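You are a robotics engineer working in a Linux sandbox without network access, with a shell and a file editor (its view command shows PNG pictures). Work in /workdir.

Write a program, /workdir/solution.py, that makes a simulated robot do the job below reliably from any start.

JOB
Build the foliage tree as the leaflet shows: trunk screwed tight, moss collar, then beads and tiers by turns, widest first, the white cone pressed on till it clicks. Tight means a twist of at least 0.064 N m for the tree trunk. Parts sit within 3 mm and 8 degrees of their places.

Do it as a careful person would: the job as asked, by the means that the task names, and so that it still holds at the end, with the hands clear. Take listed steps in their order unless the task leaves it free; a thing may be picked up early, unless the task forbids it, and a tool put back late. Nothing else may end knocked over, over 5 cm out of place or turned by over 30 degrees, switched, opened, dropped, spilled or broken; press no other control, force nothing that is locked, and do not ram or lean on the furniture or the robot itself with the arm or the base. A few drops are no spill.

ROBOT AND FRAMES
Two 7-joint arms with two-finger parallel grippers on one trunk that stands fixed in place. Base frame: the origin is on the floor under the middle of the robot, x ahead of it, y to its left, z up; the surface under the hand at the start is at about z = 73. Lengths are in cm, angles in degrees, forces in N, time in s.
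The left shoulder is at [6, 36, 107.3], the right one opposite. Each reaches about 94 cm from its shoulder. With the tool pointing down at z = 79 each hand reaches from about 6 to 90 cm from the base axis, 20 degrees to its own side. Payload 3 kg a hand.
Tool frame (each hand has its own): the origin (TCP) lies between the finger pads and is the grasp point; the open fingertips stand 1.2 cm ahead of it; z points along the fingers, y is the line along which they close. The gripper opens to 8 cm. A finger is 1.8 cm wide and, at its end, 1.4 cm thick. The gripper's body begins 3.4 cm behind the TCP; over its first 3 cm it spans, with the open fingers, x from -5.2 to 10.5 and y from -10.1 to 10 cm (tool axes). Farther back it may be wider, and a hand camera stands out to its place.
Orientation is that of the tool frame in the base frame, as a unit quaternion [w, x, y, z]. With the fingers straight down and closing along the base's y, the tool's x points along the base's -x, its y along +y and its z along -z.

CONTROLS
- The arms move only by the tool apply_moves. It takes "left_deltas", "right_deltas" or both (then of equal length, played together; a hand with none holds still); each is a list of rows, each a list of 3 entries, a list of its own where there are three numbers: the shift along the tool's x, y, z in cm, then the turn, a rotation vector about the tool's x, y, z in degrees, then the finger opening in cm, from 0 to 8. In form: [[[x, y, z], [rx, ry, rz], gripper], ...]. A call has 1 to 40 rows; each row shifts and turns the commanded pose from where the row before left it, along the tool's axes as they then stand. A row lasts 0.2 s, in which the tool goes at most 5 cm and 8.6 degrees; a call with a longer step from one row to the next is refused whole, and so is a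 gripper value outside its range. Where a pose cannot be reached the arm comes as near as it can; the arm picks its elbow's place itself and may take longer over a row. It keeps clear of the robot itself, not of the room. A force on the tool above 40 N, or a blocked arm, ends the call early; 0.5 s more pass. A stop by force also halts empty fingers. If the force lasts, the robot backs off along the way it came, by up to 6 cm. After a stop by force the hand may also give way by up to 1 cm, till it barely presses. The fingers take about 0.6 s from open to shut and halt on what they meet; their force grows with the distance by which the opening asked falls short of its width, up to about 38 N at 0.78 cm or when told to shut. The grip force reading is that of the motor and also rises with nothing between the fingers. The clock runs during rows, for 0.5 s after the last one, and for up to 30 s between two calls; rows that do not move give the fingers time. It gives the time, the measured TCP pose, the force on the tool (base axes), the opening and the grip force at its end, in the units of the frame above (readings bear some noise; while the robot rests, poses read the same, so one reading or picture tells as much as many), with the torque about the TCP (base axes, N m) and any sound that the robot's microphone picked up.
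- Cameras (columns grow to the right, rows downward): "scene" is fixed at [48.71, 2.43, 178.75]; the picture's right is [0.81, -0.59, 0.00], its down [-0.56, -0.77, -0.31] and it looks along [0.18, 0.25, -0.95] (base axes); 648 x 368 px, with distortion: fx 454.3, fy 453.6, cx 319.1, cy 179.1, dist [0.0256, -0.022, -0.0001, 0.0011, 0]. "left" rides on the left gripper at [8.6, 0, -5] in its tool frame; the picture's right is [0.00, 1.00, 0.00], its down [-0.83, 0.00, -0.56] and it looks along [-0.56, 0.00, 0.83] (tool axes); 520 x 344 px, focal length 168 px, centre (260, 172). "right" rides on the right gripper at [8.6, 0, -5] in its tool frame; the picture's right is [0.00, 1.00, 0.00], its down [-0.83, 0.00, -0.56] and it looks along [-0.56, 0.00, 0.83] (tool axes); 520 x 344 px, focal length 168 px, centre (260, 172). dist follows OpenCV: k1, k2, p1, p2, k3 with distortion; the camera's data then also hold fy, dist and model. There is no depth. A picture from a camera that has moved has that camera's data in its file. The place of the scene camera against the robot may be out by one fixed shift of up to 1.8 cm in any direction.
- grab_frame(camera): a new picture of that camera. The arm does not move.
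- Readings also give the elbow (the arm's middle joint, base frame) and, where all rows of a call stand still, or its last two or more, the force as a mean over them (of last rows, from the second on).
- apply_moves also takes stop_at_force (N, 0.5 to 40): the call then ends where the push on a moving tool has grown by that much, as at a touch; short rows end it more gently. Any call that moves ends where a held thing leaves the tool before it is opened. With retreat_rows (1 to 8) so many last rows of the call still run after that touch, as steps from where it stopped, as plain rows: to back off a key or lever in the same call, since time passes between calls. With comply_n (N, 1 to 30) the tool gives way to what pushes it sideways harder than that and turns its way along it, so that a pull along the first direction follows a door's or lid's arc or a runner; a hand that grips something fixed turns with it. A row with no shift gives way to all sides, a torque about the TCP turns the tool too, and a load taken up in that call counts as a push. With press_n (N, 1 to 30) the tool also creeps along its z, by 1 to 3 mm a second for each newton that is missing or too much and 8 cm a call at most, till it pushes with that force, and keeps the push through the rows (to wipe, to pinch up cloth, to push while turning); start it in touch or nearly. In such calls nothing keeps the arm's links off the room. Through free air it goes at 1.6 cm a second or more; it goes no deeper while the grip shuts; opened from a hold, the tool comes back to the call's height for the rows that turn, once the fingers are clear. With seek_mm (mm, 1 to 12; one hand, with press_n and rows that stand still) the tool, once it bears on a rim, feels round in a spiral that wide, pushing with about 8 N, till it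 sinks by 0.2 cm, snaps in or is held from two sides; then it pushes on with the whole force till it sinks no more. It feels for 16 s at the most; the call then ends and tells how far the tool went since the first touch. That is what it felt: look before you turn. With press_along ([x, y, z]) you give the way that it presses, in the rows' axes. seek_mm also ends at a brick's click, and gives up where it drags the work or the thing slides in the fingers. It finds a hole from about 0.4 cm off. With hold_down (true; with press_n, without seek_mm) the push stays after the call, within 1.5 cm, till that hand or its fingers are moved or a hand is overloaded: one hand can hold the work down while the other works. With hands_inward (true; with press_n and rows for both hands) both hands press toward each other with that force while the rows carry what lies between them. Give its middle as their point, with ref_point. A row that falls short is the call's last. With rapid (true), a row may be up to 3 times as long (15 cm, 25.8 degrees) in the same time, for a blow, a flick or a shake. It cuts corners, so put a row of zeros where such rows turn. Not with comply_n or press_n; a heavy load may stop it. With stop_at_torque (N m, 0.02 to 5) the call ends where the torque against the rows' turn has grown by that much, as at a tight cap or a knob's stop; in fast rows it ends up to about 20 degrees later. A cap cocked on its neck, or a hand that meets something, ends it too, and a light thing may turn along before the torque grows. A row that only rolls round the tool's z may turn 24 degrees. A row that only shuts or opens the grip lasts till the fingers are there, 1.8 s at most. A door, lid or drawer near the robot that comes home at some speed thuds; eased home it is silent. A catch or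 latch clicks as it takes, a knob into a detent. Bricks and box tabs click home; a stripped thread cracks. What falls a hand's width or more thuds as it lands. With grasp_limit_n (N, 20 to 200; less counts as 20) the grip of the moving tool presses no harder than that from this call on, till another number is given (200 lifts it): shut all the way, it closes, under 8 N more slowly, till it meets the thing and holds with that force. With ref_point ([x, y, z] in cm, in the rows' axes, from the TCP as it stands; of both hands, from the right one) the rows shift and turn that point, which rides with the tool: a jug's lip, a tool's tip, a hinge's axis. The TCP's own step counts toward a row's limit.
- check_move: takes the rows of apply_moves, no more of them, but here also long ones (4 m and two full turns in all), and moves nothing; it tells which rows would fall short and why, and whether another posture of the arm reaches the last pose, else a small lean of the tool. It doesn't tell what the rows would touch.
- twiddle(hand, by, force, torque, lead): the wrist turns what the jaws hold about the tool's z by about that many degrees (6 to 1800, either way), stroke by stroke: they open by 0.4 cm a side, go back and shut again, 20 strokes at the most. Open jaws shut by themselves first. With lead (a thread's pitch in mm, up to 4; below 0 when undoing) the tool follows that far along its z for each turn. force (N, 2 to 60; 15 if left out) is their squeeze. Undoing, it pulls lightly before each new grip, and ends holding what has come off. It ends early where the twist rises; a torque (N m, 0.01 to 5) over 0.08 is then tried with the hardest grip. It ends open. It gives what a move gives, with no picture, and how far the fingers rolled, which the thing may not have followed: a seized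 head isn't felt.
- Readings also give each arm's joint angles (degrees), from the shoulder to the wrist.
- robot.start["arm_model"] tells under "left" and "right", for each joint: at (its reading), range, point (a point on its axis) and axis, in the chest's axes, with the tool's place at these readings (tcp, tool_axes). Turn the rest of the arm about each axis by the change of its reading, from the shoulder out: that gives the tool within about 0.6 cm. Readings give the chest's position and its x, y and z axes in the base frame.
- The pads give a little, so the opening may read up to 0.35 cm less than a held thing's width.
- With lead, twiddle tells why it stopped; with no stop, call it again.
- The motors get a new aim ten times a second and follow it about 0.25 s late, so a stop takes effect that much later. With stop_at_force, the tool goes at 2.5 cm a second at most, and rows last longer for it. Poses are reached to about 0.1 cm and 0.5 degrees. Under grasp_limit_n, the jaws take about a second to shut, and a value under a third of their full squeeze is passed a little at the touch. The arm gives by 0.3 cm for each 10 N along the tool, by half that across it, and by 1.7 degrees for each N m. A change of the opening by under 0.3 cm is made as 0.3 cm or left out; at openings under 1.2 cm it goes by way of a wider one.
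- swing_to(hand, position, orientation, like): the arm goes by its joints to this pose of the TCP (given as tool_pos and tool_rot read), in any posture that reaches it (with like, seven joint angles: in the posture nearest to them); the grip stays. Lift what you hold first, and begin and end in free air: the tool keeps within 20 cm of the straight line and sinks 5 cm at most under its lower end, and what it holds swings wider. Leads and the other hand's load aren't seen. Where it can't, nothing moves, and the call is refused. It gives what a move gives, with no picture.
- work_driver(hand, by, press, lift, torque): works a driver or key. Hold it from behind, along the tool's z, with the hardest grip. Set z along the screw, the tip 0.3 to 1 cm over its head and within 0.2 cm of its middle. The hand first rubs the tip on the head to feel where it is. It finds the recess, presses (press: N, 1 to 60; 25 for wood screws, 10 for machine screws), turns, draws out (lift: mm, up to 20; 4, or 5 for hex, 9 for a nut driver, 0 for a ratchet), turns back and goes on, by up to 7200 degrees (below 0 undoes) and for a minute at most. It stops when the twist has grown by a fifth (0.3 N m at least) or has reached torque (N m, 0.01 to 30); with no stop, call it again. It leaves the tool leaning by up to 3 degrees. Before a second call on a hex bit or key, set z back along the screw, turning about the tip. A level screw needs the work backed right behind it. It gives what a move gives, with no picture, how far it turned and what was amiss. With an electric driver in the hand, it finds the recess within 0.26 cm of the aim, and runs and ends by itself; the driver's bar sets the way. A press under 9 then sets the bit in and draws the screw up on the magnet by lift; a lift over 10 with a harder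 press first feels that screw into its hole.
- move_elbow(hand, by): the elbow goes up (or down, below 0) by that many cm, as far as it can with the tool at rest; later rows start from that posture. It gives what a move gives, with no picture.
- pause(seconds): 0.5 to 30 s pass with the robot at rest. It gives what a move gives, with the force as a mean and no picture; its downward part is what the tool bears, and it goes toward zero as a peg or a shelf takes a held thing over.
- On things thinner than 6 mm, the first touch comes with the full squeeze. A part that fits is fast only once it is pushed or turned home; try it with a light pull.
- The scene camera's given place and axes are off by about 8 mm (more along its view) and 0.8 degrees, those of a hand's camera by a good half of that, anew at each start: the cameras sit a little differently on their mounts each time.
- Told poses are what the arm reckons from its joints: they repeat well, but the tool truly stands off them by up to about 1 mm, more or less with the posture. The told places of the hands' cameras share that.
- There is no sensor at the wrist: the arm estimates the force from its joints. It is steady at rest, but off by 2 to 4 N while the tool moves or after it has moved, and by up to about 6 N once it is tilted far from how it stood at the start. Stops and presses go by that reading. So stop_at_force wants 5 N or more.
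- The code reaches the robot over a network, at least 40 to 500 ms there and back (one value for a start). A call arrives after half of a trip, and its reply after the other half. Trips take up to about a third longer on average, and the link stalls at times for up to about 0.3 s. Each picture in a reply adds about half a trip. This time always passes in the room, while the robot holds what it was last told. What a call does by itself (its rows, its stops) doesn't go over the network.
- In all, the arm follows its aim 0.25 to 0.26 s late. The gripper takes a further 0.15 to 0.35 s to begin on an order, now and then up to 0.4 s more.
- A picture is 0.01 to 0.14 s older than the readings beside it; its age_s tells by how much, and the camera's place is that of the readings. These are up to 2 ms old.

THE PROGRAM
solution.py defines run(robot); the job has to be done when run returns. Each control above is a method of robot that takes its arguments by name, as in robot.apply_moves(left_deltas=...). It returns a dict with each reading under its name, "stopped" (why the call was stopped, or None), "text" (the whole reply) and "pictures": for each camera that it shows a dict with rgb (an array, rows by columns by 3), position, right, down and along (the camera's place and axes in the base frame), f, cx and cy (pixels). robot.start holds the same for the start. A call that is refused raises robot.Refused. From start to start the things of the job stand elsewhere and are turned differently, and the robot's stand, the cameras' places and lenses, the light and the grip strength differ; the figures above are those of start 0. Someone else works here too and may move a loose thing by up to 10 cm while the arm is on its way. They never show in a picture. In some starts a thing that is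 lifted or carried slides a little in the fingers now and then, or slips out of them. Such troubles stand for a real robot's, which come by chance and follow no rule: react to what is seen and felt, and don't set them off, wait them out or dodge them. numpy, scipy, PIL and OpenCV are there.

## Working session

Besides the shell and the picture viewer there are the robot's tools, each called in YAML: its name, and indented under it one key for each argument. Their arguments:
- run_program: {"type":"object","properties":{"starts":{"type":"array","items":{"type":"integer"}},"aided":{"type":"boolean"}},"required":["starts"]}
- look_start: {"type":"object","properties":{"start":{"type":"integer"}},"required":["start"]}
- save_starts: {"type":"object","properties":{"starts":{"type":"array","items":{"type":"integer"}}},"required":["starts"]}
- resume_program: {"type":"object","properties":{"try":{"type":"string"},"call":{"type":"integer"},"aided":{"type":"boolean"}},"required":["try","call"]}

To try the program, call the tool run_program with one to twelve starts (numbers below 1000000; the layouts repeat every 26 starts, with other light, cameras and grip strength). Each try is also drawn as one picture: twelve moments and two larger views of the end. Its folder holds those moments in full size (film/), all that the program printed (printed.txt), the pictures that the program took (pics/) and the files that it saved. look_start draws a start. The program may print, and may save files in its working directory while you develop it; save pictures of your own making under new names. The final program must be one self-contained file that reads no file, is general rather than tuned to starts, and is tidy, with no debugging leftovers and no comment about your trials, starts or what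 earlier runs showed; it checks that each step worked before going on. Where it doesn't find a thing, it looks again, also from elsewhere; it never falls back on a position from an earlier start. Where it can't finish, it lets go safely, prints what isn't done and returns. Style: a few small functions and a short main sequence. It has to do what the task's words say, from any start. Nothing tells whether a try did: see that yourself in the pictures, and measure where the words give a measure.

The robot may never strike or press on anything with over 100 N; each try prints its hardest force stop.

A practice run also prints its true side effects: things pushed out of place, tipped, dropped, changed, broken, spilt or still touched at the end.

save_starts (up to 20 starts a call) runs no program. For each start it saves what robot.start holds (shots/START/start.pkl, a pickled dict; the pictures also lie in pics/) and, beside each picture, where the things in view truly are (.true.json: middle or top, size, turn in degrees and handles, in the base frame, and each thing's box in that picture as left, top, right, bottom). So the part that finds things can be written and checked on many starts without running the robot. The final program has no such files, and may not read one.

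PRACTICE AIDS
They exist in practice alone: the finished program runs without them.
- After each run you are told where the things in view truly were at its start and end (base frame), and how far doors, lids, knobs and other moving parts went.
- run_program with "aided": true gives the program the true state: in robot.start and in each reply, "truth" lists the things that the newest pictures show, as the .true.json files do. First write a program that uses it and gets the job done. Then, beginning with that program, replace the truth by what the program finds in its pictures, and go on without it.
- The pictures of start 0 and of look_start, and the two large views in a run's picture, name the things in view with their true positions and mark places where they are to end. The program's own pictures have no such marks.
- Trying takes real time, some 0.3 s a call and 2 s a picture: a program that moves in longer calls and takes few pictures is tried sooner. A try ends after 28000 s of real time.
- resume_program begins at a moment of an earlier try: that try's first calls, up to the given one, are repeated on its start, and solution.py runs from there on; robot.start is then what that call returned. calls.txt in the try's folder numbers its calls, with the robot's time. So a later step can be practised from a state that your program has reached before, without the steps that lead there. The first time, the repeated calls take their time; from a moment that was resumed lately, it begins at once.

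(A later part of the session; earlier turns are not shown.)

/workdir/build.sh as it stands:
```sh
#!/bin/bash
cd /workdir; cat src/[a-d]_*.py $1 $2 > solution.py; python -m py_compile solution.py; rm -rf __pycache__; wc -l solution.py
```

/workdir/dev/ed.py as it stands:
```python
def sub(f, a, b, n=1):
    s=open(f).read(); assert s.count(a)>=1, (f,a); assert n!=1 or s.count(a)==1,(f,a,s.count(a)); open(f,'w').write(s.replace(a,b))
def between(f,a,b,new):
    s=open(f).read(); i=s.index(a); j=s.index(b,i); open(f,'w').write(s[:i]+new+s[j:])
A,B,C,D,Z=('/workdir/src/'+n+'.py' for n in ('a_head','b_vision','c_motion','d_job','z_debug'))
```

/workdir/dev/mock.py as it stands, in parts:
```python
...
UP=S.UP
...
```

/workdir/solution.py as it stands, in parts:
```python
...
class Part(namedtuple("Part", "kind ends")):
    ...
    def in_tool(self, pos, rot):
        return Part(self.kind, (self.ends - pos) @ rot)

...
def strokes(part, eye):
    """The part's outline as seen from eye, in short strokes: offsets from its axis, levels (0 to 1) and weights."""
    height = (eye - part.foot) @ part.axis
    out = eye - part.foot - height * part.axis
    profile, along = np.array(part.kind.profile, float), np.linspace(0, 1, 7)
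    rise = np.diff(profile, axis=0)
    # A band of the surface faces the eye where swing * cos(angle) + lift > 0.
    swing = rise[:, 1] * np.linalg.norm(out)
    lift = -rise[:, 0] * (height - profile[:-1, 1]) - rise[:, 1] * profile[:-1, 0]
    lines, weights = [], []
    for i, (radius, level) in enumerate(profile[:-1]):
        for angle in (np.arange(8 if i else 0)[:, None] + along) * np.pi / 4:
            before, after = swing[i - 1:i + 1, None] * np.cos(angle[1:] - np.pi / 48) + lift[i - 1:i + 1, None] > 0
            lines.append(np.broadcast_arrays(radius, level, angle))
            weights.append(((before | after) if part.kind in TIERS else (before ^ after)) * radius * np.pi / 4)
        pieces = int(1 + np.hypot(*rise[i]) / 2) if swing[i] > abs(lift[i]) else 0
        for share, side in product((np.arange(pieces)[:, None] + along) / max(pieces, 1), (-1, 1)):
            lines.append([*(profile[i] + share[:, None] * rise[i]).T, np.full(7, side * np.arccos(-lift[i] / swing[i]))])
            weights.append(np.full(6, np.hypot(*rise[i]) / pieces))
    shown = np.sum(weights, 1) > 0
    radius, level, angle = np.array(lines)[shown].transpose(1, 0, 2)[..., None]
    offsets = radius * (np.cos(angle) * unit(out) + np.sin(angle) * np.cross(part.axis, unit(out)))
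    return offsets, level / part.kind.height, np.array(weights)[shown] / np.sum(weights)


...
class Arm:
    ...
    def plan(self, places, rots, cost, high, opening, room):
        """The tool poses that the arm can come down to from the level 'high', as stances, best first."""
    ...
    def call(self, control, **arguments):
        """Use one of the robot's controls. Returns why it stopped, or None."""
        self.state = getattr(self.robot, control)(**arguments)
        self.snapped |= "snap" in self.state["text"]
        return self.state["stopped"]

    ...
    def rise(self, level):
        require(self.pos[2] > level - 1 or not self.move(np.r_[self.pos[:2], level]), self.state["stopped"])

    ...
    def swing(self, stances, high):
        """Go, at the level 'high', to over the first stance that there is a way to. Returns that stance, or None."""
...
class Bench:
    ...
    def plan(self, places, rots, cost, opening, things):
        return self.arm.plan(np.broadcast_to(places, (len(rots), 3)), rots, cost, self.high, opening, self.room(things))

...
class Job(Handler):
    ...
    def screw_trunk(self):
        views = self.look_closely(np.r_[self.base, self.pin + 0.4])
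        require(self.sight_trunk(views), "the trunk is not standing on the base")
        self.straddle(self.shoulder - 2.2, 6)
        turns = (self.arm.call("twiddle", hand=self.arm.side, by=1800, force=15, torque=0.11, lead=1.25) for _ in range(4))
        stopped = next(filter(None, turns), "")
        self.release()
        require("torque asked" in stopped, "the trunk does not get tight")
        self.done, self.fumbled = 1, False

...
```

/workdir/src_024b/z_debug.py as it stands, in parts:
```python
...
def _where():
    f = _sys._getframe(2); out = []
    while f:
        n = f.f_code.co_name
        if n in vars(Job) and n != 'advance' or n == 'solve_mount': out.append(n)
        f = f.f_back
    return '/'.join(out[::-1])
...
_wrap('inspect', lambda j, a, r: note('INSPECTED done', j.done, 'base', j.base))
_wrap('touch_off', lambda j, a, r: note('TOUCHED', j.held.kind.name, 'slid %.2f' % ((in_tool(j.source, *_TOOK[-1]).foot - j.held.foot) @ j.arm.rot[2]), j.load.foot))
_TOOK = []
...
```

```bash
cd /workdir; cat src_024b/d_job.py | sed -n 1,330p
```

```text
# ------------------------------------------------------------------------------------------------------------ the job

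AROUND = np.r_[[0 * UP], 0.16 * compass(np.arange(0, 360, 60)), 0.32 * compass(np.arange(0, 360, 40))]


def grips(part):
    """The TCP places and tool axes that hold the part, and a cost for each."""
    kind = part.kind
    if part.stands:
        choices, sink, up = (YAWS, np.arange(-20, 41, 10), [kind.tips]), 0, part.axis
    else:
        along, sink, up = np.arange(kind.tips + 1.4, kind.tips / 3, -1.5), min(kind.radius - 0.2, 0.8), UP
        choices = bearing(part.axis) + np.array([0, 180]), np.arange(-30, 51, 10), along
    yaw, lean, along = (each.ravel() for each in np.meshgrid(*choices))
    places = part.foot + np.outer(along, part.axis) + np.outer(tip_drop(attitude(yaw, lean)) - sink, up)
    rots = turning(UP, up) @ attitude(yaw, lean)
    return places, rots, 0.025 * np.abs(lean - (0 if kind is TRUNK else 15)) - 0.05 * along + 12 * np.abs(rots[:, 2, 1])


def in_tool(part, pos, rot):
    return Part(part.kind, (part.ends - pos) @ rot)


def padded(part, by):
    return Part(part.kind._replace(radius=part.kind.radius + by), part.ends + by * UP)


def trimmed(other, part):
    """A tier that the part lies on or against is in the fingers' way only as far out as that."""
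    radius = np.clip(apart(other.foot, part.middle) - 0.8, 1.5, other.kind.radius)
    return Part(other.kind._replace(radius=radius), other.ends) if other.kind in TIERS else other


def best(findings):
    """Of findings that end in a score, the best one."""
    return max(findings, key=lambda finding: finding[-1])


class Job:
    """What is known of the board and the parts, and the steps of the work."""

    high = property(lambda self: self.floor + 29)
    shoulder = property(lambda self: self.floor + BASE.height + SHOULDER)
    pin = property(lambda self: self.floor + BASE.height + TRUNK.height)
    seat = property(lambda self: self.tree(self.done + 1)[-1])
    load = property(lambda self: Part(self.held.kind, self.arm.pos + self.held.ends @ self.arm.rot.T))
    holding = property(lambda self: self.held is not None and self.arm.gap > 0.6 * self.held.kind.width)

    def __init__(self, robot):
        self.robot, self.arm, self.idle = robot, Arm(robot, "left"), Arm(robot, "right")
        self.done, self.tries, self.setbacks = 0, 0, 0  # parts on the tree; rounds since the last; setbacks in a row
        self.home, self.floor, self.wall, self.ahead = self.arm.shoulder, TABLE + BOARD, np.array([0, 0, 0, 99]), np.array([1.0, 0, 0])
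        self.middle = self.half = self.wood = self.base = self.held = self.source = self.taken = None
        self.views, self.loose, self.holder, self.tried, self.calibrated, self.fumbled = [], [], [], [], False, False

    def tree(self, count):
        """The base and the first 'count' parts at their places."""
        parts, level = [Part.at(BASE, np.r_[self.base, self.floor])], self.floor + BASE.height
        for kind in ORDER[:count]:
            parts.append(Part.at(kind, np.r_[self.base, level]))
            level += kind.height * (kind is not TRUNK)
        return parts

    def others(self, part=None):
        return [other for other in self.loose if other is not part] + self.tree(self.done)

    def plan(self, places, rots, cost, opening, things):
        room = [(0, 0, 0, 0)] + self.holder + columns(things)
        return self.arm.plan(np.broadcast_to(places, (len(rots), 3)), rots, cost, self.high, opening, room, self.floor, self.wall)

    # Looking

    def look_down(self, aim):
        rots = attitude(YAWS, 30)
        stances = self.plan(np.r_[aim[:2], self.high] - 14 * self.ahead, rots, -8 * rots[:, :, 2] @ self.ahead, 8, [])
        require(self.arm.swing(stances, self.high), "the arm can't get to where it would look from")
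        return self.arm.look()

    def look_closely(self, point):
        """Two views of a point, from its left and right and from as low as the things allow."""
        things = [padded(part, 1.2) for part in self.loose] + self.tree(self.done)
        for rise, lean in product(range(0, 24, 4), (15, 35)):
            rots = attitude(YAWS, lean)
            sweep = [self.plan(point + rise * UP + rots @ [0, side, -4], rots, -8 * rots[:, :, 2] @ self.ahead, 8, things)
                     for side in (-4, 0, 4)]
            clear = set.intersection(*({stance.index for stance in stances if stance.room > 1.5} for stances in sweep))
            stance = self.arm.swing((stance for stance in sweep[0] if stance.index in clear and stance.room > 1.5), self.high)
            if stance:
                return [self.arm.look_from(stance.pos + side * stance.rot[:, 1], stance.rot) for side in (0, 8)]
        raise OutOfReach("the arm can't get to where it would look from")

    def find_board(self):
        """The board is the largest patch of light wood; the leaflet stands behind it and leans back."""
        for aim in self.home + [(66, -10, 0), (66, -45, 0), (60, 25, 0)]:
            for _ in range(3):
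                view, grid = self.look_down(aim), chart(aim, (40, 60), self.floor)
                tone = view.read(view.tone, grid)
                warm = (tone @ [1, 2, 0] < 0.1) & (tone[..., 2] > 2.3) & (view.read(view.open, grid) > 0.9)
                patches = cv2.connectedComponents(cv2.morphologyEx(np.uint8(warm), cv2.MORPH_OPEN, np.ones((5, 5))))[1]
                wood = (np.linalg.norm((tone - WOOD) * [1, 1, 0.3], axis=2) < 0.33) & (patches > 0)
                patch = patches == np.bincount(patches[wood], minlength=1).argmax()
                if np.sum(patch & wood) * PITCH ** 2 < 300:
                    break
                corners = cv2.boxPoints(cv2.minAreaRect(np.float32(grid[patch][:, :2])))
                short, long = sorted(np.diff(corners[:3], axis=0), key=np.linalg.norm)
                self.middle, self.half = np.r_[corners.mean(0), 0], np.linalg.norm([short, long], axis=1) / 2
                unclipped = tone[patch] @ [-1 / 3, 0, 2] <= max(5.55, np.percentile(tone[patch] @ [-1 / 3, 0, 2], 20))
                self.ahead, self.wood = np.r_[unit(short) * np.sign(short[0]), 0], np.median(tone[patch][unclipped], 0)
                if apart(aim, self.middle) < 4:
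                    normal = 0.45 * UP - 0.89 * self.ahead
                    self.wall = np.r_[normal, -normal @ (self.middle + (self.half[0] + 2) * self.ahead + (self.floor - 1) * UP)]
                    return
                aim = self.middle
        self.middle = None
        raise Setback("the board is not in sight")

    def margin(self, points):
        """How far inside the board's edge the points lie."""
        return np.min(self.half - np.abs((points - self.middle) @ np.c_[self.ahead, np.cross(UP, self.ahead)]), -1)

    def resting(self, kind, place, axis=UP):
        """A part that stands or lies on the board, or on the table beside it."""
        level = self.floor - BOARD * (self.margin(place) < 0) + (kind.rest + kind.height / 2 if axis[2] else kind.radius)
        return Part.about(kind, np.r_[place[:2], level], axis)

    def spot(self, kind, levels, hidden=(), near=None, span=0.0, heading=0.0):
        """The likeliest place for a thing of this kind in the overhead views, and its likeness there."""
        views = [view.without(hidden, self.floor) for view in self.views]
        grid = chart(self.middle, np.abs(np.c_[self.ahead, np.cross(UP, self.ahead)][:2]) @ self.half + 12, self.floor)
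        score = np.mean([likeness(views, kind, grid + level * UP, span, heading) for level in levels], 0)
        on_table = -likeness(views, kind._replace(colours={"table", "wood", "gold"} - set(kind.colours)), grid, span, heading)
        score = np.where(self.margin(grid) > 0, score, np.minimum(score, on_table) - 0.1)
        score -= sum(apart(grid, other.foot) < other.kind.radius + 0.7 for other in self.loose if (other.kind in TIERS) == (kind in TIERS))
        score -= (grid @ self.wall[:3] + self.wall[3] < 1) | (near is not None and apart(grid, near) > 11)
        return grid.reshape(-1, 3)[score.argmax()], score.max()

    def survey(self, sighted):
        """Look over the whole board, after a setback from elsewhere, for the parts that are still loose."""
        shift, spread = ((0, 0.55), (3, 0.4), (-4, 0.7))[self.setbacks % 3]
        middle, along = self.middle + shift * self.ahead, spread * self.half[1] * np.cross(UP, self.ahead)
        self.views, self.loose = [self.look_down(middle + side * along) for side in (0, 1, -1)], []
        for view in self.views:
            view.name_colours(self.wood)
        if not sighted:
            self.find_base()
        if not self.done:
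            self.find_trunk()
        hidden = columns(self.others()) + self.holder
        for kind in sorted(ORDER[max(1, self.done):], key=lambda kind: -kind.radius):
            foot, score = self.spot(kind, [1.2 if kind in TIERS else 0.7], hidden)
            if score > (0.2 if kind is CONE and self.margin(foot) > 0 else 0.33):
                self.loose.append(self.resting(kind, foot))
                hidden += [(*foot[:2], 0.8, self.floor + 2)] * (kind in TIERS)
            elif kind not in TIERS:
                self.find_stray(kind)

    def find_base(self):
        crown, level = (CROWN, 6.5) if TIERS[0] in ORDER[:self.done] else (BASE, 3.7)
        foot, score = self.spot(crown, [level], near=self.base)
        require(score > 0.4, "the tree's base is not in sight")
        if not self.done or apart(foot, self.base) > 2.5:
            self.base = foot[:2]
            require(not self.done, "the tree has been moved")

    def find_trunk(self):
        """The trunk stands in its holder or on the base, or else it lies somewhere."""
        foot = self.spot(TRUNK, range(5, 15))[0]
        trunk, score = fit(self.views, Part.at(TRUNK, foot + (BASE.height + 0.3) * UP * (apart(foot, self.base) < BASE.radius)), 1.5 * LEVEL)
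        if score < 0.55:
            heading, middle, _ = best((heading, *self.spot(TRUNK, [1, 2.5], span=7, heading=heading)) for heading in range(0, 180, 10))
            trunk, score = best([(trunk, score), fit(self.views, Part.about(TRUNK, middle + 2 * UP, compass(heading)), 1.5 * np.eye(3), 0.3)])
        require(score > 0.4, "the trunk is not in sight")
        if trunk.stands and not self.holder:
            self.holder = [(*foot[:2], 3, self.floor + HOLDER)]
        self.loose.append(trunk)

    def find_stray(self, kind):
        """Seek a small part on top of other things; the cone by its gold and its white end in turn."""
        hidden = columns(self.tree(self.done)[1:2] + [part for part in self.loose if part.kind in (kind, TRUNK)]) + self.holder
        look, levels = kind, np.arange(0, self.seat.foot[2] - self.floor + 1.5)
        if kind is CONE and self.setbacks % 2:
            look, levels = kind._replace(colours=("grey",)), levels[:3]
        level, foot, score = best((level, *self.spot(look, [level], hidden, self.base if level > 3 else None)) for level in levels)
        if score > 0.3:
            self.loose.append(Part.at(kind, foot + (level - 0.7) * UP))

    def nearest(self, part):
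        """The gap between a loose part and the nearest other thing, and the way from there to the part."""
        things = np.array(self.holder + columns(self.others(part)))
        gaps = (apart(np.array(columns([part]))[:, None], things) - things[:, 2]).min(0) - part.kind.radius
        return gaps.min(), compass(bearing(part.foot[:2] - things[gaps.argmin(), :2]))

    def leans(self, part):
        """Whether a loose part may rest on some other thing."""
        return not part.stands if part.kind is TRUNK else self.nearest(part)[0] < 0.2

    def laid_flat(self, part):
        return self.resting(part.kind, part.middle, UP if part.stands else compass(bearing(part.axis)))

    def examine(self, part):
        """Single out a loose part, and see from close by how it stands or lies."""
        kind, guesses, self.loose = part.kind, [], [other for other in self.loose if other is not part]
        flat = not self.leans(part)
        views = self.look_closely(part.ends[1] + 3 * UP * (kind in TIERS and not flat) if part.stands else part.middle + 6 * UP)
        found, score = fit(views, part, 1.2 * LEVEL, profile=TIP if kind is TRUNK and flat else None)
        if not part.stands:
            guesses = [part, Part(kind, part.ends[::-1])]
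        elif kind is not TRUNK and (score < 0.55 or not flat):
            axes = compass(bearing(self.home - part.foot) + np.arange(-75, {BEAD: 90, CONE: 270}.get(kind, -75), 30))
            guesses = [part, Part(kind, part.ends + UP)] + [Part.at(kind, part.foot + kind.radius * UP - back * axis, axis)
                                                            for axis in axes for back in np.arange(0.6, kind.height, 2.3)]
        fits = [fit(views, guess, np.diag([1, 1, 1.6]), 0.35 * (not guess.stands)) for guess in guesses]
        if kind in TIERS and not flat:
            slope = self.nearest(part)[1] / kind.radius
            fits += [fit(views, Part.at(kind, part.foot + rise * UP, unit(UP + rise * slope)), np.diag([2.2, 2.2, 0.4]))
                     for rise in np.arange(0, 3.3, 0.8)]
        fits = [(each, score) for each, score in fits if each.middle[2] > self.laid_flat(each).middle[2] - 0.5]
        found, score = best((each, score + 0.05 * (each.stands and kind is BEAD)) for each, score in [(found, score + 0.03 * flat)] + fits)
        require(score > (0.53 if kind in TIERS else 0.42), f"the {kind.name} has gone from its place")
        off_level = np.abs(self.laid_flat(found).ends - found.ends)[:, 2].max()
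        return self.laid_flat(found) if off_level < (0.7 if flat else 0.4) else found

    def calibrate(self):
        """Feel the board's level beside the collar, and find the camera's mount from views of it from two sides."""
        collar = next((part for part in self.loose if part.kind is COLLAR), None)
        require(collar, "the moss collar is not in sight")
        things = [Part(part.kind._replace(radius=part.kind.radius + 5 * (part.kind is TRUNK)), part.ends) for part in self.others(collar)]
        collar = fit(self.views, collar, [*(1.5 * LEVEL), 3 * UP])[0]
        places, rots, _ = grips(collar)
        stances = self.plan(places, rots, 3 * np.abs(rots[:, 2, 0]), 8, things)
        views = []
        for _ in range(2):
            stance = self.arm.swing((each for each in stances if not views or each.rot[:, 1] @ views[0].rot[:, 1] < -0.9), self.high)
            require(stance, "there is no room to look round the moss collar")
            for side, rise in ((0, 16), (-5, 7), (5, 7), (0, 3)):
                views.append(self.arm.look_from(stance.pos + side * stance.rot[:, 1] + rise * UP, stance.rot))
        require(self.arm.feel(5, step=0.15), "the fingers did not find the board")
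        self.arm.rest()
        floor = self.arm.pos[2] - tip_drop(self.arm.rot)
        self.arm.rise(self.arm.pos[2] + 5)
        mount, worst = solve_mount(views, Part.at(COLLAR, np.r_[collar.foot[:2], floor]), self.arm.mount)
        require(worst < 6, "the views of the moss collar disagree")
        self.arm.mount, self.floor, self.calibrated = mount, floor, True

    def sight_trunk(self, views):
        """Measure where the trunk stands; False if it isn't about where it was."""
        profile = ((0.76, 13.4),) + TIP[1:] if self.seat.foot[2] > self.shoulder - 3 else TIP
        tip, score = best(fit(views, self.tree(1)[1], reach * LEVEL, profile=profile) for reach in (1.2, 2.5))
        if score > 0.5:
            self.base = tip.foot[:2]
        return score > 0.5

    def inspect(self):
        """Look at the tree, and count the next part as done if it is home. False if the tree isn't where it was."""
        cone = ORDER[self.done] is CONE
        views = self.look_closely(np.r_[self.base, self.pin + 4 * cone])
        sighted = cone and is_home(views, self.seat, self.wood) or self.sight_trunk(views)
        self.done += sighted and is_home(views, self.seat, self.wood) and (self.arm.snapped or not cone)
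        return sighted

    # Handling

    def deliveries(self, held, rot, goal, things):
        """The stances that bring a part, taken with the tool axes rot, to its goal."""
        heading = bearing(rot @ held.axis)
        axis, yaws = (UP, YAWS) if goal.stands else (compass(heading), bearing(goal.axis) - heading + np.array([-20, 0, 20]))
        rots = Rotation.from_rotvec(np.outer(yaws, UP), degrees=True).as_matrix() @ turning(rot @ held.axis, axis) @ rot
        return self.plan(goal.foot - rots @ held.foot, rots, np.zeros(len(rots)), held.kind.width + 1.2, things)

    def choose(self, part, goal, things):
        """The stances in which to take the part so that it can be brought to its goal; those tried in vain come late."""
        (places, rots, cost), serves = grips(part), {}
        cost += sum(1.5 * np.prod(np.sum(rots * rot, 1), 1) ** 4 for rot in self.tried)
        for stance in self.plan(places, rots, cost, part.kind.width + 1.6, [trimmed(other, part) for other in self.others()]):
            held = in_tool(part, stance.pos, stance.rot)
            hold = tuple(held.ends.round(1).ravel())
            if hold not in serves:
                serves[hold] = self.deliveries(held, stance.rot, goal, things)
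            if serves[hold]:
                yield stance

    def take(self, part, goal, things):
        """Look at the part once more from just above it, and grip it. False if no grip would get it to its goal."""
        arm, kind, tall = self.arm, part.kind, part.kind is TRUNK and part.stands
        stance = arm.swing(self.choose(part, goal, things), self.high)
        if not stance:
            return False
        self.tried.append(stance.rot)
        view = arm.look_from(stance.pos + (7 if tall else 4.5) * UP, stance.rot)
        found, score = fit([view], part, 0.8 * LEVEL, profile=TIP if tall else None)
        require(score > 0.42, f"the {kind.name} has gone from its place")
        pos, arm.opening = stance.pos + found.foot - part.foot, kind.width + 1.6
        arm.settle(pos + (3 if tall else 1.2) * UP, stance.rot)
        arm.feel(arm.pos[2] - pos[2], step=0.3)
        require(arm.pos[2] - pos[2] < 0.8, f"the fingers landed on something by the {kind.name}")
        self.seize(found)
        self.source, self.tried = found, []
        return True

    def seize(self, part):
        """Shut the fingers on the part, which brings it to the middle between them."""
        self.arm.grip(0)
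        require(-0.6 < self.arm.gap - part.kind.width < 0.3, f"the fingers missed the {part.kind.name}")
        self.taken, self.held = self.arm.rot, Part(part.kind, in_tool(part, self.arm.pos, self.arm.rot).ends * [1, 0, 1])

    def carry(self, goal, level, things):
        """Bring the held part's foot to a level over its goal."""
        stance = self.arm.swing(self.deliveries(self.held, self.taken, goal, things), self.high)
        require(stance, f"the {goal.kind.name} can't be brought to its place")
        self.arm.settle(np.r_[goal.foot[:2], level], stance.rot, self.held.foot)

    def glide(self, goal):
        """Carry the held part low over the board to over its goal, so that it can't fall far. False if no way is clear."""
        arm, room = self.arm, self.holder + columns([padded(part, 2) for part in self.others()])
        stances = sorted(self.deliveries(self.held, self.taken, goal, self.others()), key=lambda stance: -np.sum(stance.rot * arm.rot))
        for rise, stance in product((5, 10, 15), stances[:24]):
            pos = stance.pos + rise * UP
            if pos[2] > arm.pos[2] + 3 and stance.room > 2 and arm.has_way(pos, stance.rot, room, self.floor, self.wall):
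                arm.rise(pos[2])
                require(not arm.move(pos, stance.rot, stop_at_force=20), arm.state["stopped"])
                return True
        return False

    def touch_off(self, level, side, lift):
        """Feel for a known level that far to one side, to learn how far the held part has slid in the fingers."""
        arm = self.arm
        arm.settle(arm.pos + side * arm.rot[:, 1], arm.rot)
        require(arm.feel(self.load.foot[2] - level + 0.7, step=0.2) and self.holding, f"the {self.held.kind.name} finds no footing")
        arm.rest()
        self.held = Part(self.held.kind, self.held.ends - (self.load.foot[2] - level) * arm.rot[2])
```

```bash
cd /workdir; cat src_024b/d_job.py | sed -n 330,620p; cat dev/mock.py
```

```text
        self.held = Part(self.held.kind, self.held.ends - (self.load.foot[2] - level) * arm.rot[2])
        arm.go(arm.pos + lift * UP)

    def lower(self, goal, rim):
        """Lower the held part from over a rim to its goal, feeling round till it goes in."""
        rot, level = turning(self.load.axis, goal.axis) @ self.arm.rot, rim + 0.6
        for offset in AROUND:
            self.arm.settle(np.r_[goal.foot[:2], level] + offset, rot, self.held.foot)
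            self.arm.feel(level - goal.foot[2], step=0.2)
            require(self.holding, f"the {goal.kind.name} slipped out")
            if self.load.foot[2] < max(goal.foot[2] + 0.7, rim - 1.8):
                return
            level = self.load.foot[2] + 0.4
        raise Setback(f"the {goal.kind.name} does not go on")

    def release(self):
        """Let go, rise clear and open wide."""
        self.arm.grip(self.held.kind.width + 1.4 if self.held else max(self.arm.opening, self.arm.gap + 1.4))
        self.held = None
        self.arm.move(np.r_[self.arm.pos[:2], min(self.high, self.arm.pos[2] + 6)])
        self.arm.opening = 8

    def set_down(self, goal):
        """Put the held part on the board, or the trunk into its holder."""
        level = goal.foot[2]
        if goal.kind not in (BEAD, CONE) or not self.glide(goal):
            self.carry(goal, level + HOLDER + 1.5, self.others())
        if any(apart(goal.foot, np.array(holder)) < 1 for holder in self.holder):
            self.lower(Part(goal.kind, goal.ends + UP), level + HOLDER + 0.5)
        self.arm.feel(self.load.foot[2] - level + (2 if goal.kind is TRUNK else -0.05))
        self.release()

    def free_places(self, part):
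        """Clear places on the board; first those near the working arm and away from the edge, last those behind the tree."""
        grid, size = chart(self.middle, (50, 50), self.floor)[::6, ::6].reshape(-1, 3), max(part.kind.radius, 4.3)
        things = np.array(self.holder + columns(self.others()))
        free = (apart(grid[:, None], things) - things[:, 2]).min(1) > size + 1
        grid = grid[free & (self.margin(grid) > 4.3) & (apart(grid, self.base) > 18.3)]
        behind = (grid[:, :2] - self.base) @ self.ahead[:2] > 8
        return grid[np.argsort(apart(grid, self.home) + 0.3 * apart(grid, part.foot) + 30 * behind - 2 * self.margin(grid).clip(0, 9))]

    def relocate(self, part):
        """Move a part to where it is easy to take. A lying trunk is stood up, a smaller part turned toward the arm."""
        kind = part.kind
        for place in self.free_places(part)[::3]:
            goal = self.resting(kind, place, UP if part.stands or kind is TRUNK else compass(bearing(self.home - place)))
            if self.take(part, goal, self.others()):
                return self.set_down(goal)
        raise OutOfReach(f"the {kind.name} is out of the hand's reach")

    def change_hands(self):
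        self.arm.park(self.high)
        self.arm, self.idle = self.idle, self.arm

    def make_way(self, part):
        """For a part that the hand can't get at: move its neighbour aside, or have the other arm bring it."""
        near = [other for other in self.loose if apart(np.array(columns([part])), other.middle).min() < other.kind.radius + 4]
        if near and self.setbacks % 2 == 0:
            self.loose.append(part)
            return self.relocate(self.examine(near[self.setbacks // 2 % len(near)]))
        self.change_hands()
        try:
            self.relocate(self.examine(part))
        finally:
            self.recover()
            self.change_hands()

    def cramped(self, due):
        """A part besides the one due that can be taken now, but hardly once the tree has grown."""
        rings = [part for part in self.loose if part.kind is not TRUNK and part is not due]
        for part in reversed(rings):
            built = max(i for i, kind in enumerate(ORDER) if kind is part.kind)
            now, later = (self.plan(*grips(part), part.kind.width + 1.6, [trimmed(other, part) for other in things]) for things in
                          (self.others(part), [other for other in rings if other is not part] + self.tree(built)))
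            if now and not (later and later[0].room > 2) or now and part.kind not in TIERS and self.leans(part):
                return part

    # Building

    def advance(self):
        """Check the last step, look over the board and do the next thing."""
        if self.middle is None:
            self.find_board()
        if self.done and self.fumbled:
            self.free_tip()
        sighted = self.done > 0 and self.inspect()
        if self.done == len(ORDER):
            return
        self.survey(sighted)
        if not self.calibrated:
            return self.calibrate()
        kind = ORDER[self.done]
        parts = sorted((part for part in self.loose if part.kind is kind), key=lambda part: (not self.leans(part), apart(part.foot, self.base)))
        self.fumbled = not parts
        require(parts, f"the {kind.name} is not in sight")
        part = parts[max(0, self.setbacks - 4) % len(parts)]
        if part.stands and self.setbacks < 4 and self.tries < 12 and (cramped := self.cramped(part)):
            return self.relocate(self.examine(cramped))
        if kind is TRUNK and part.stands and apart(part.foot, self.base) < 0.8:
            return self.screw_trunk()
        try:
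            self.fetch(part := self.examine(part))
        except OutOfReach:
            self.make_way(part)

    def fetch(self, part):
        """Take the next part and put it on, or else move it to a better place."""
        kind, level = part.kind, self.seat.foot[2]
        level = level if kind in (TRUNK, CONE) else max(level + 0.2, self.pin - 3.9 - kind.tips)
        goal, things = Part.at(kind, np.r_[self.base, level]), [other for other in self.others() if other.kind is not TRUNK]
        if self.leans(part) or not self.take(part, goal, things):
            return self.relocate(part)
        self.fumbled = True
        (self.stand_trunk if kind is TRUNK else self.mount_part)(goal, things)
        self.fumbled = False
        self.release()

    def stand_trunk(self, goal, things):
        """Stand the trunk on the base's stud."""
        arm, top = self.arm, self.floor + BASE.height
        self.carry(goal, top + STUD + 2, things)
        self.touch_off(top, 3, STUD + 0.8)
        view = arm.look()
        (trunk, seen), (base, score) = fit([view], self.load, (), 0.07, 0.83, FOOT), fit([view], self.tree(0)[0], 1.2 * LEVEL)
        require(seen > 0.4, "the trunk sits badly in the fingers")
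        require(score > 0.33, "the base has gone from its place")
        self.held = in_tool(trunk, arm.pos, arm.rot)
        self.lower(Part.at(TRUNK, np.r_[base.foot[:2], goal.foot[2]]), top + STUD)
        require(self.load.foot[2] > top + 0.22, "the trunk has missed the stud")

    def straddle(self, level, opening, turn=0):
        """Bring the fingers straight down round the trunk's tip, to have their ends at that level."""
        pos, rots = np.r_[self.base, level + 1.2], attitude(YAWS, 0)
        stance = self.arm.swing(self.plan(pos, rots, -3 * np.abs(rots[:, :, 1] @ compass(turn + 90)), opening, self.tree(0)), self.high)
        require(stance, "the trunk is out of the hand's reach")
        self.arm.opening = opening
        self.arm.settle(pos + 4.5 * UP, stance.rot)
        self.arm.feel(4.5, step=0.3)

    def screw_trunk(self):
        require(self.sight_trunk(self.look_closely(np.r_[self.base, self.pin + 0.4])), "the trunk is not standing on the base")
        self.straddle(self.shoulder - 2.2, 6)
        for _ in range(4):
            stopped = self.arm.call("twiddle", hand=self.arm.side, by=1800, force=15, torque=0.11, lead=1.25)
            if stopped:
                break
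        self.release()
        require("torque asked" in (stopped or ""), "the trunk does not get tight")
        self.done, self.fumbled = 1, False

    def mount_part(self, goal, things):
        """Thread a ring onto the trunk, to slide home from there, or put the cone on."""
        self.carry(goal, self.pin + 2, things)
        self.touch_off(self.pin, 0.85 if goal.kind is CONE else 1.1, 0.6)
        self.arm.snapped = False
        self.lower(goal, self.pin)
        if goal.kind is CONE:
            self.press_cone()

    def press_cone(self):
        for force in (25, 35):
            if not self.arm.snapped:
                self.arm.feel(1.2, step=0.1, force=force)
        require(self.arm.snapped, "the cone does not click")

    def free_tip(self):
        """Pinch at the tip from two sides: a fallen ring that is caught there is put back, the cone pressed on."""
        kind, self.fumbled = ORDER[self.done], False
        level = np.clip(self.seat.ends[1, 2] + 0.2, self.shoulder - 0.8, self.shoulder + 0.7)
        for turn in (0, 90):
            self.straddle(level, kind.width + 2.4, turn)
            self.arm.grip(kind.width - 0.7)
            if self.arm.gap > kind.width - 0.45:
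                self.seize(Part.at(kind, np.r_[self.base, self.arm.pos[2] - 1.2 - kind.tips]))
                if kind is not CONE:
                    return self.recover()
                self.press_cone()
                return self.release()
            self.release()

    def recover(self):
        """Put back what the hand still holds, and get it free."""
        with suppress(Setback, self.robot.Refused):
            if self.holding:
                self.set_down(self.source)
        if self.holding:
            self.arm.feel(self.arm.pos[2] - self.floor, step=0.5)
        self.release()


def run(robot):
    job = Job(robot)
    job.idle.park(job.high)
    complaint = "no headway"
    while job.done < len(ORDER) and job.tries < 30:
        done = job.done
        try:
            job.advance()
            job.setbacks = 0
        except (Setback, robot.Refused) as trouble:
            complaint, job.setbacks = str(trouble), job.setbacks + 1
            print("Setback:", complaint)
            job.recover()
        job.tries = 0 if job.done > done else job.tries + 1
    job.arm.park(job.high + 4)
    left = ", ".join(kind.name for kind in ORDER[job.done:])
    print(f"Not done ({complaint}): {left}." if left else "The tree is built.")
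"""A crude stand-in robot, to catch exceptions and to try the planner on odd poses."""
from rep import *
import copy,time,traceback
UP=S.UP
def rgb(name):
    a,b,c=np.array(S.COLOURS[name])+[-0.35,-0.26,2.58] if name in S.COLOURS else {'dark':(0.5,0.1,1.9),'white':(0.3,.2,2.6),'hub':(0.63,-.22,2.26)}[name]
    g=2*c; return tuple(float(x) for x in np.clip(np.exp([g-a/3,g,g+b])-12,0,255))
class Mock:
    class Refused(Exception): pass
    def __init__(s,start=1,drop=None,verbose=False):
        s.start=pickle.load(open(f'/workdir/shots/{start}/start.pkl','rb')); s.arm=S.Arm(s,'left'); s.state={k:v for k,v in s.start.items()}
        s.pos,s.rot,s.gap,s.q=s.arm.pos,s.arm.rot,8.0,s.arm.joints; a=S.Arm(s,'right'); s.other=(a,a.pos,a.rot,8.0,a.joints); s.held=None; s.n=0; s.drop=drop; s.verbose=verbose; s.clicked=False
        T=S.TIERS; P=lambda k,x,y: S.Part.at(k,np.array([x,y,74.1+k.rest]))
        s.parts=[P(S.BASE,67.7,27.5),P(S.TRUNK,67.7,16),P(S.COLLAR,67.2,40),P(S.CONE,85.4,30.5)]+[P(S.BEAD,*p) for p in ((70.2,9),(72.3,3),(79.7,21.7),(79.7,27.5),(79.7,33.3))]+[P(k,*p) for k,p in zip(T,((82.7,58),(83.7,-3.5),(81.7,11.3),(79.7,42.7),(69.2,50)))]
        s.stack=78.1; s.order=[]; s.axis=np.array([67.7,27.5,0]); s.worst=99
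    def use(s,h):
        if h!=s.arm.side: s.other,(s.arm,s.pos,s.rot,s.gap,s.q)=(s.arm,s.pos,s.rot,s.gap,s.q),s.other
    def reply(s,stopped=None,text=''):
        s.n+=1; s.state=dict(s.state,stopped=stopped,text=text,**{s.arm.side+k:v for k,v in dict(_tool_pos=s.pos.round(2).tolist(),_tool_rot=np.roll(Rotation.from_matrix(s.rot).as_quat(),1).tolist(),_finger_gap=s.gap).items()})
        s.state[s.arm.side+'_joint angles']=s.q.tolist(); return s.state
    def pause(s,**k): return s.reply()
    def sync(s):
        if s.held:
            k=s.parts[s.held[0]].kind; e=s.pos+s.held[1]@s.rot.T
            s.parts[s.held[0]]=S.Part(k,e[::-1] if k is S.BEAD and e[1,2]<e[0,2]-.5 else e)
    def swing_to(s,hand,position,orientation,like):
        s.use(hand); s.pos,s.rot,s.q=np.array(position),Rotation.from_quat(np.roll(orientation,-1)).as_matrix(),np.array(like); s.sync(); return s.reply()
    def support(s,p,held=False):
        d=S.apart(p.foot,s.axis); k=p.kind
        if not p.stands: return 74.1+k.radius
        if k is S.TRUNK: return 78.5 if d<.25 else 79.5 if d<1.15 else 78.1 if d<5.5 else 74.1
        if S.apart(s.parts[1].foot,s.axis)<.3 and d<k.width/2+.3: return 93.3 if d>.25 else s.stack if k is not S.CONE else 92.1 if s.clicked else 92.5
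        return 74.1+k.rest
    def let_go(s):
        i=s.held[0]; p=s.parts[i]; s.held=None; z=s.support(p)
        if p.stands and S.apart(p.foot,s.axis)<.25:
            s.parts[i]=S.Part.at(p.kind,s.axis+z*UP)
            if p.kind is not S.TRUNK and i not in s.order: s.stack+=p.kind.height; s.order.append(i)
        else: s.parts[i]=S.Part.at(p.kind,np.r_[p.foot[:2],z],UP if p.stands else S.compass(S.bearing(p.axis)))
    def apply_moves(s,left_deltas=None,right_deltas=None,stop_at_force=None):
        s.use('left' if left_deltas else 'right'); left_deltas=left_deltas or right_deltas
        assert 1<=len(left_deltas)<=40; text=''
        for sh,tu,g in left_deltas:
            assert np.linalg.norm(sh)<=5 and np.linalg.norm(tu)<=8.6 and 0<=g<=8
            s.pos=s.pos+s.rot@sh; s.rot=s.rot@Rotation.from_rotvec(tu,degrees=True).as_matrix(); s.sync()
            if s.held and g>s.gap+.2: s.let_go()
            if not s.held:
                for i,p in enumerate(s.parts[1:],1):
                    e=(p.ends-s.pos)@s.rot; pts=np.linspace(*e,40)
                    if g<p.kind.width<=s.gap+.01 and ((np.abs(pts[:,1])<1)&(np.abs(pts[:,0])<1.3)&(np.abs(pts[:,2])<1.2)).any(): s.held=(i,e*[1,0,1]); s.gap=p.kind.width-.12; s.sync(); break
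                else: s.gap=g
            if s.held and s.drop and (new:=s.drop(s,s.parts[s.held[0]])) is not None:
                s.parts[s.held[0]]=new; s.held=None; s.gap=0; return s.reply('left the tool')
            under=74.1-(s.pos[2]-S.tip_drop(s.rot))
            if s.held:
                p=s.parts[s.held[0]]
                if p.kind is S.CONE and (stop_at_force or 0)>20 and S.apart(p.foot,s.axis)<.25 and not s.clicked: s.clicked=True; text='heard: snap'
                under=max(under,s.support(p)-p.foot[2]) if (s.rot@sh)[2]<-1e-3 else under
            if under>0.01: s.pos=s.pos+under*UP; s.sync(); return s.reply('touch',text)
        q,spare=s.arm.inverse(s.pos[None],s.rot[None],s.q[None]); s.q=q[0]; s.worst=min(s.worst,spare[0]); spare[0]<3 and print("   limit",s.n,s.pos,s.q.round(),[f.name for f in traceback.extract_stack() if f.filename=="S"][2:5])
        return s.reply(None,text)
    def twiddle(s,**k):
        ok=S.apart(s.parts[1].foot,s.axis)<.3 and S.apart(s.pos,s.axis)<.5
        if ok: s.parts[1]=S.Part.at(S.TRUNK,s.axis+78.1*UP)
        s.gap=2.5; return s.reply('the torque asked for' if ok else None)
    def grab_frame(s,camera):
        pic=dict(s.start['pictures'][camera],rgb=np.zeros((344,520,3),np.uint8)); v=S.View(pic,s.pos,s.rot,s.arm.mount)
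        yy,xx=np.mgrid[:344,:520]; ray=np.dstack([(xx-v.centre[0])/v.focal,(yy-v.centre[1])/v.focal,np.ones_like(xx)])@v.axes.T
        hit=v.eye+ray*((74.1-v.eye[2])/np.minimum(ray[...,2],-1e-3))[...,None]
        im=np.where(((np.abs(hit[...,0]-76.2)<16)&(np.abs(hit[...,1]-27.5)<41))[...,None],rgb('wood'),rgb('table')).astype(np.uint8)
        solids=[]
        def cyl(p,r0,z0,r1,z1,col,dz=0):
            a,b=np.linalg.svd([p.axis])[2][1:]; t=np.linspace(0,6.283,32)[:,None]; c=np.cos(t)*a+np.sin(t)*b
            pts=np.r_[p.foot+z0*p.axis+r0*c,p.foot+z1*p.axis+r1*c]; solids.append((max(p.foot[2]+z*p.axis[2] for z in (z0,z1))+dz,pts,col))
        for p in s.parts:
            k=p.kind
            if k is S.BASE: cyl(p,4.45,0,5.7,3.5,'grey'); cyl(p,5.7,3.5,5.4,4,'grey')
            elif k is S.TRUNK: [cyl(p,.76,z,.76,z+.5,'brown',-.3) for z in np.arange(0,13.9,.5)]; cyl(p,.36,14,.36,15.2,'brown')
            elif k is S.CONE: cyl(p,1,0,1,1.35,'gold'); cyl(p,.6,1.8,1,2.8,'white'); cyl(p,1,2.8,.6,4.1,'white')
            elif k in S.TIERS: cyl(p,k.radius,0,1.5,.6,k.colours[0]); cyl(p,1.4,0.6,1.4,1.35,'hub'); cyl(p,.86,1.35,.86,1.35,'dark',.01)
            else: cyl(p,k.radius,0.05,k.radius,k.height-.05,k.colours[0]); p.stands and cyl(p,.7,k.height,.7,k.height,'shade',.01)
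        for _,pts,col in sorted(solids,key=lambda x:x[0]):
            if ((pts-v.eye)@v.axes[:,2]).min()>1: cv2.fillConvexPoly(im,cv2.convexHull((v.project(pts)*16).astype(np.int32)),rgb(col),cv2.LINE_AA,4)
        pic['rgb']=np.clip(im+np.random.normal(0,2,im.shape),0,255).astype(np.uint8); s.pic=pic['rgb']; s.n+=1
        return {'pictures':{camera:pic}}
def lying(k,x,y,h): return S.Part.about(k,np.array([x,y,74.1+k.radius]),S.compass(h))
if __name__=='__main__':
    todo={**({S.TRUNK:lying(S.TRUNK,74,16,60)} if sys.argv[-1]=="t" else {}),S.CONE:lying(S.CONE,66,-4,20),S.BEAD:lying(S.BEAD,66,60,70)} if len(sys.argv)>1 else {}
    m=Mock(drop=lambda s,p: todo.pop(p.kind,None) if p.foot[2]>85 else None); t=time.time()
    if todo: m.parts[10]=S.Part.at(S.TIERS[1],np.array([85.5,-7,74.4]))
    _f=S.Job.examine
    def ex(j,p):
        r=_f(j,p); r.stands or print('examined',r.kind.name,r.foot,r.axis); return r
    S.Job.examine=ex
    S.run(m); print(m.n,[m.parts[i].kind.name for i in m.order],m.clicked,m.worst,time.time()-t)
```

```bash
cd /workdir/dev; cat > e60.py <<'EOF'
from ed import *
sub(B,'''            lines.append([*(profile[i] + share[:, None] * rise[i]).T, np.full(7, side * np.arccos(-lift[i] / swing[i]))])
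''','''            angle = np.full(7, side * np.arccos(-lift[i] / swing[i]))
            lines.append([*(profile[i] + share[:, None] * rise[i]).T, angle])
''')
sub(D,'''            sweep = [self.plan(point + rise * UP + rots @ [0, side, -4], rots, -8 * rots[:, :, 2] @ self.ahead, 8, things)
                     for side in (-4, 0, 4)]
''','''            cost = -8 * rots[:, :, 2] @ self.ahead
            sweep = [self.plan(point + rise * UP + rots @ [0, side, -4], rots, cost, 8, things) for side in (-4, 0, 4)]
''')
sub(D,'''        turns = (self.arm.call("twiddle", hand=self.arm.side, by=1800, force=15, torque=0.11, lead=1.25) for _ in range(4))
        stopped = next(filter(None, turns), "")
''','''        turn = dict(hand=self.arm.side, by=1800, force=15, torque=0.11, lead=1.25)
        stopped = next(filter(None, (self.arm.call("twiddle", **turn) for _ in range(4))), "")
''')
sub(Z,"if n in vars(Job) and n != 'advance'","if n in dir(Job) and n not in ('advance', '__init__')")
sub(Z,"in_tool(j.source, *_TOOK[-1])","j.source.in_tool(*_TOOK[-1])")
EOF
python e60.py; cd ..; ./build.sh; awk 'length>120{print FILENAME": "FNR}' solution.py; cd dev; cat rep.py | head -40; (time python mock.py) 2>&1 | tail -15
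```

```text
1040 solution.py
import os,pickle,glob,cv2,numpy as np,sys,types
sys.path.insert(0,'/workdir/dev')
from logs import show
from scipy.spatial.transform import Rotation
np.set_printoptions(precision=2,suppress=True,linewidth=200)
S=types.ModuleType('S'); sys.modules['S']=S
exec(compile(''.join(open(f).read() for f in sorted(glob.glob('/workdir/'+os.environ.get('SRC','src')+'/[a-d]_*.py'))),'S','exec'),S.__dict__)
NAMES = {"moss collar": "moss collar", "spacer bead": "bead", "white cone topper": "white cone", "tree trunk": "trunk", "concrete tree base": "base",
          **{k + " tier": k + " tier" for k in ("widest", "wide", "middle", "narrow", "narrowest")}}
KINDS={k.name:k for k in (S.BASE,)+S.ORDER}
def load(run):
    d=pickle.load(open(sorted(glob.glob(f'/workdir/runs/*{run}/log.pkl'))[-1],'rb'))
    for e in d['log']:
        e['pic']['rgb']=cv2.imdecode(e['pic']['rgb'],cv2.IMREAD_COLOR)
        h=e['cam']
        e['pos']=np.array(e['state'][h+'_tool_pos']); e['rot']=Rotation.from_quat(np.roll(e['state'][h+'_tool_rot'],-1)).as_matrix(); e['gap']=e['state'][h+'_finger_gap']
        e['things']=[dict(kind=NAMES[t['name']],p=np.array(t['centre']),tilt=t['tilt'],z=t['foot_top_z'],yaw=t['yaw']) for t in e['truth'] or [] if t['name'] in NAMES]
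    return d
def view(e,mount=None): return S.View(e['pic'],e['pos'],e['rot'],e['mount'] if mount is None else mount)
PAL=np.array([(230,200,150),(120,100,80),(60,110,200),(150,255,0),(0,120,0),(0,220,200),(170,170,170),(130,50,0),(255,200,0),(255,0,255),(255,255,255)],np.uint8)
def draw(rgb,v,part,col=(255,0,0),sc=1):
    off,lev,w=S.strokes(part,v.eye)
    px=v.project(part.foot+lev*(part.ends[1]-part.foot)+off)
    for l,ww in zip(px,w):
        for a,b,x in zip(l[:-1],l[1:],ww):
            if x>0: cv2.circle(rgb,tuple(int(round(c*16)) for c in ((a+b)/2+0.5)*sc-0.5),12,col,-1,cv2.LINE_AA,4)
    return rgb
def zoom(e,v,parts,half=60,sc=3,cols=((255,0,0),(0,0,255),(255,255,0))):
    im=cv2.resize(e['pic']['rgb'],None,fx=sc,fy=sc,interpolation=cv2.INTER_CUBIC)
    for p,c in zip(parts,cols): draw(im,v,p,c,sc)
    c=(v.project(parts[0].ends.mean(0))*sc).astype(int)
    im=cv2.copyMakeBorder(im,*[half*sc]*4,cv2.BORDER_CONSTANT)
    return im[max(c[1],0):c[1]+2*half*sc,max(c[0],0):c[0]+2*half*sc]
def fake_job(d,e):
    st=pickle.load(open('/workdir/shots/1/start.pkl','rb'))
    st={**st,**d['start']}
    r=types.SimpleNamespace(start={**pickle.load(open('/workdir/shots/1/start.pkl','rb'))})
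    j=S.Job(r); j.arm.state=e['state']; j.arm.mount=e['mount']; j.floor=e['floor']; j.done=e['done']
    j.middle,j.half=np.array([76.2,27.5,0]),np.array([16,41.]); 
    n=0.45*S.UP-0.89*j.ahead; j.wall=np.r_[n,-n@(j.middle+(j.half[0]+2)*j.ahead+(j.floor-1)*S.UP)]
The tree is built.
796 ['moss collar', 'bead', 'widest tier', 'bead', 'wide tier', 'bead', 'middle tier', 'bead', 'narrow tier', 'bead', 'narrowest tier', 'white cone'] True 13.247595268687068 44.32101511955261

real	0m45.488s
user	0m44.354s
sys	0m0.394s
```

```bash
cd /workdir/dev; (python mock.py d 2>&1 | tail -15) & (python mock.py t 2>&1 | tail -15 > /tmp/mt.txt); wait; echo ---; cat /tmp/mt.txt; echo; head -30 m9.py
```

```text
Setback: left the tool
Setback: left the tool
   limit 454 [ 44.01  41.99 108.31] [  4. -46. -20. 166.  13.  30. 133.] ['fetch', 'make_way', 'change_hands']
examined bead [66.17 60.56 75.4 ] [-0.36 -0.93  0.  ]
examined white cone [63.96 -4.71 75.15] [0.94 0.33 0.  ]
The tree is built.
876 ['moss collar', 'bead', 'widest tier', 'bead', 'wide tier', 'bead', 'middle tier', 'bead', 'narrow tier', 'bead', 'narrowest tier', 'white cone'] True -14.155341037826759 57.957252979278564
---
Setback: left the tool
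Setback: left the tool
Setback: left the tool
examined trunk [70.08  9.64 74.1 ] [0.52 0.85 0.08]
   limit 514 [ 44.01  41.99 108.31] [  4. -46. -20. 166.  13.  30. 133.] ['fetch', 'make_way', 'change_hands']
examined bead [66.21 60.54 75.4 ] [-0.36 -0.93  0.  ]
examined white cone [63.96 -4.72 75.15] [0.94 0.34 0.  ]
The tree is built.
939 ['moss collar', 'bead', 'widest tier', 'bead', 'wide tier', 'bead', 'middle tier', 'bead', 'narrow tier', 'bead', 'narrowest tier', 'white cone'] True -14.155341037826759 65.04161500930786

from mock import *
for st in (1,4):
    m=Mock(st)
    f0=S.Job.glide
    def g(j,goal):
        t=time.time(); q=j.arm.joints; r=f0(j,goal); print(goal.kind.name,j.source.foot,'->',goal.foot,r,j.arm.pos,q.round(),j.arm.joints.round(),'%.1f'%(time.time()-t)); return r
    S.Job.glide=g
    S.run(m); print(m.n,m.worst); S.Job.glide=f0
```

```bash
cd /workdir/dev; (SRC=src_024b python mock.py d 2>&1 | tail -15) & (SRC=src_024b python mock.py t 2>&1 | tail -15 > /tmp/mt.txt); wait; echo ---; cat /tmp/mt.txt
```

```text
Setback: left the tool
   limit 425 [ 44.01  41.99 108.31] [  4. -46. -20. 166.  13.  30. 133.] ['make_way', 'change_hands', 'park']
   limit 452 [ 44.01 -42.01 108.31] [   5.  -40.  -18.  158.   -1.   44. -214.] ['make_way', 'change_hands', 'park']
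examined bead [66.21 60.54 75.4 ] [-0.36 -0.93  0.  ]
Setback: the bead has gone from its place
Setback: the bead has gone from its place
Setback: the bead finds no footing
Setback: the bead finds no footing
examined bead [65.39 63.55 75.4 ] [-0.08 -1.    0.  ]
Setback: left the tool
examined white cone [63.94 -4.75 75.15] [0.93 0.36 0.  ]
The tree is built.
1140 ['moss collar', 'bead', 'widest tier', 'bead', 'wide tier', 'bead', 'middle tier', 'bead', 'narrow tier', 'bead', 'narrowest tier', 'white cone'] True -14.155341037826759 79.515939950943
---
Setback: left the tool
Setback: left the tool
Setback: left the tool
examined trunk [70.06  9.59 74.28] [0.51 0.86 0.04]
   limit 514 [ 44.01  41.99 108.31] [  4. -46. -20. 166.  13.  30. 133.] ['make_way', 'change_hands', 'park']
   limit 541 [ 44.01 -42.01 108.31] [   2.  -40.  -14.  158.    3.   44. -217.] ['make_way', 'change_hands', 'park']
examined bead [66.21 60.54 75.4 ] [-0.36 -0.93  0.  ]
examined white cone [63.96 -4.72 75.15] [0.94 0.34 0.  ]
The tree is built.
936 ['moss collar', 'bead', 'widest tier', 'bead', 'wide tier', 'bead', 'middle tier', 'bead', 'narrow tier', 'bead', 'narrowest tier', 'white cone'] True -14.155341037826759 77.1291937828064
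```

```bash
cd /workdir; cp -r src src_025; ./build.sh; grep -n "truth\|open(" solution.py
```

```text
1040 solution.py
```

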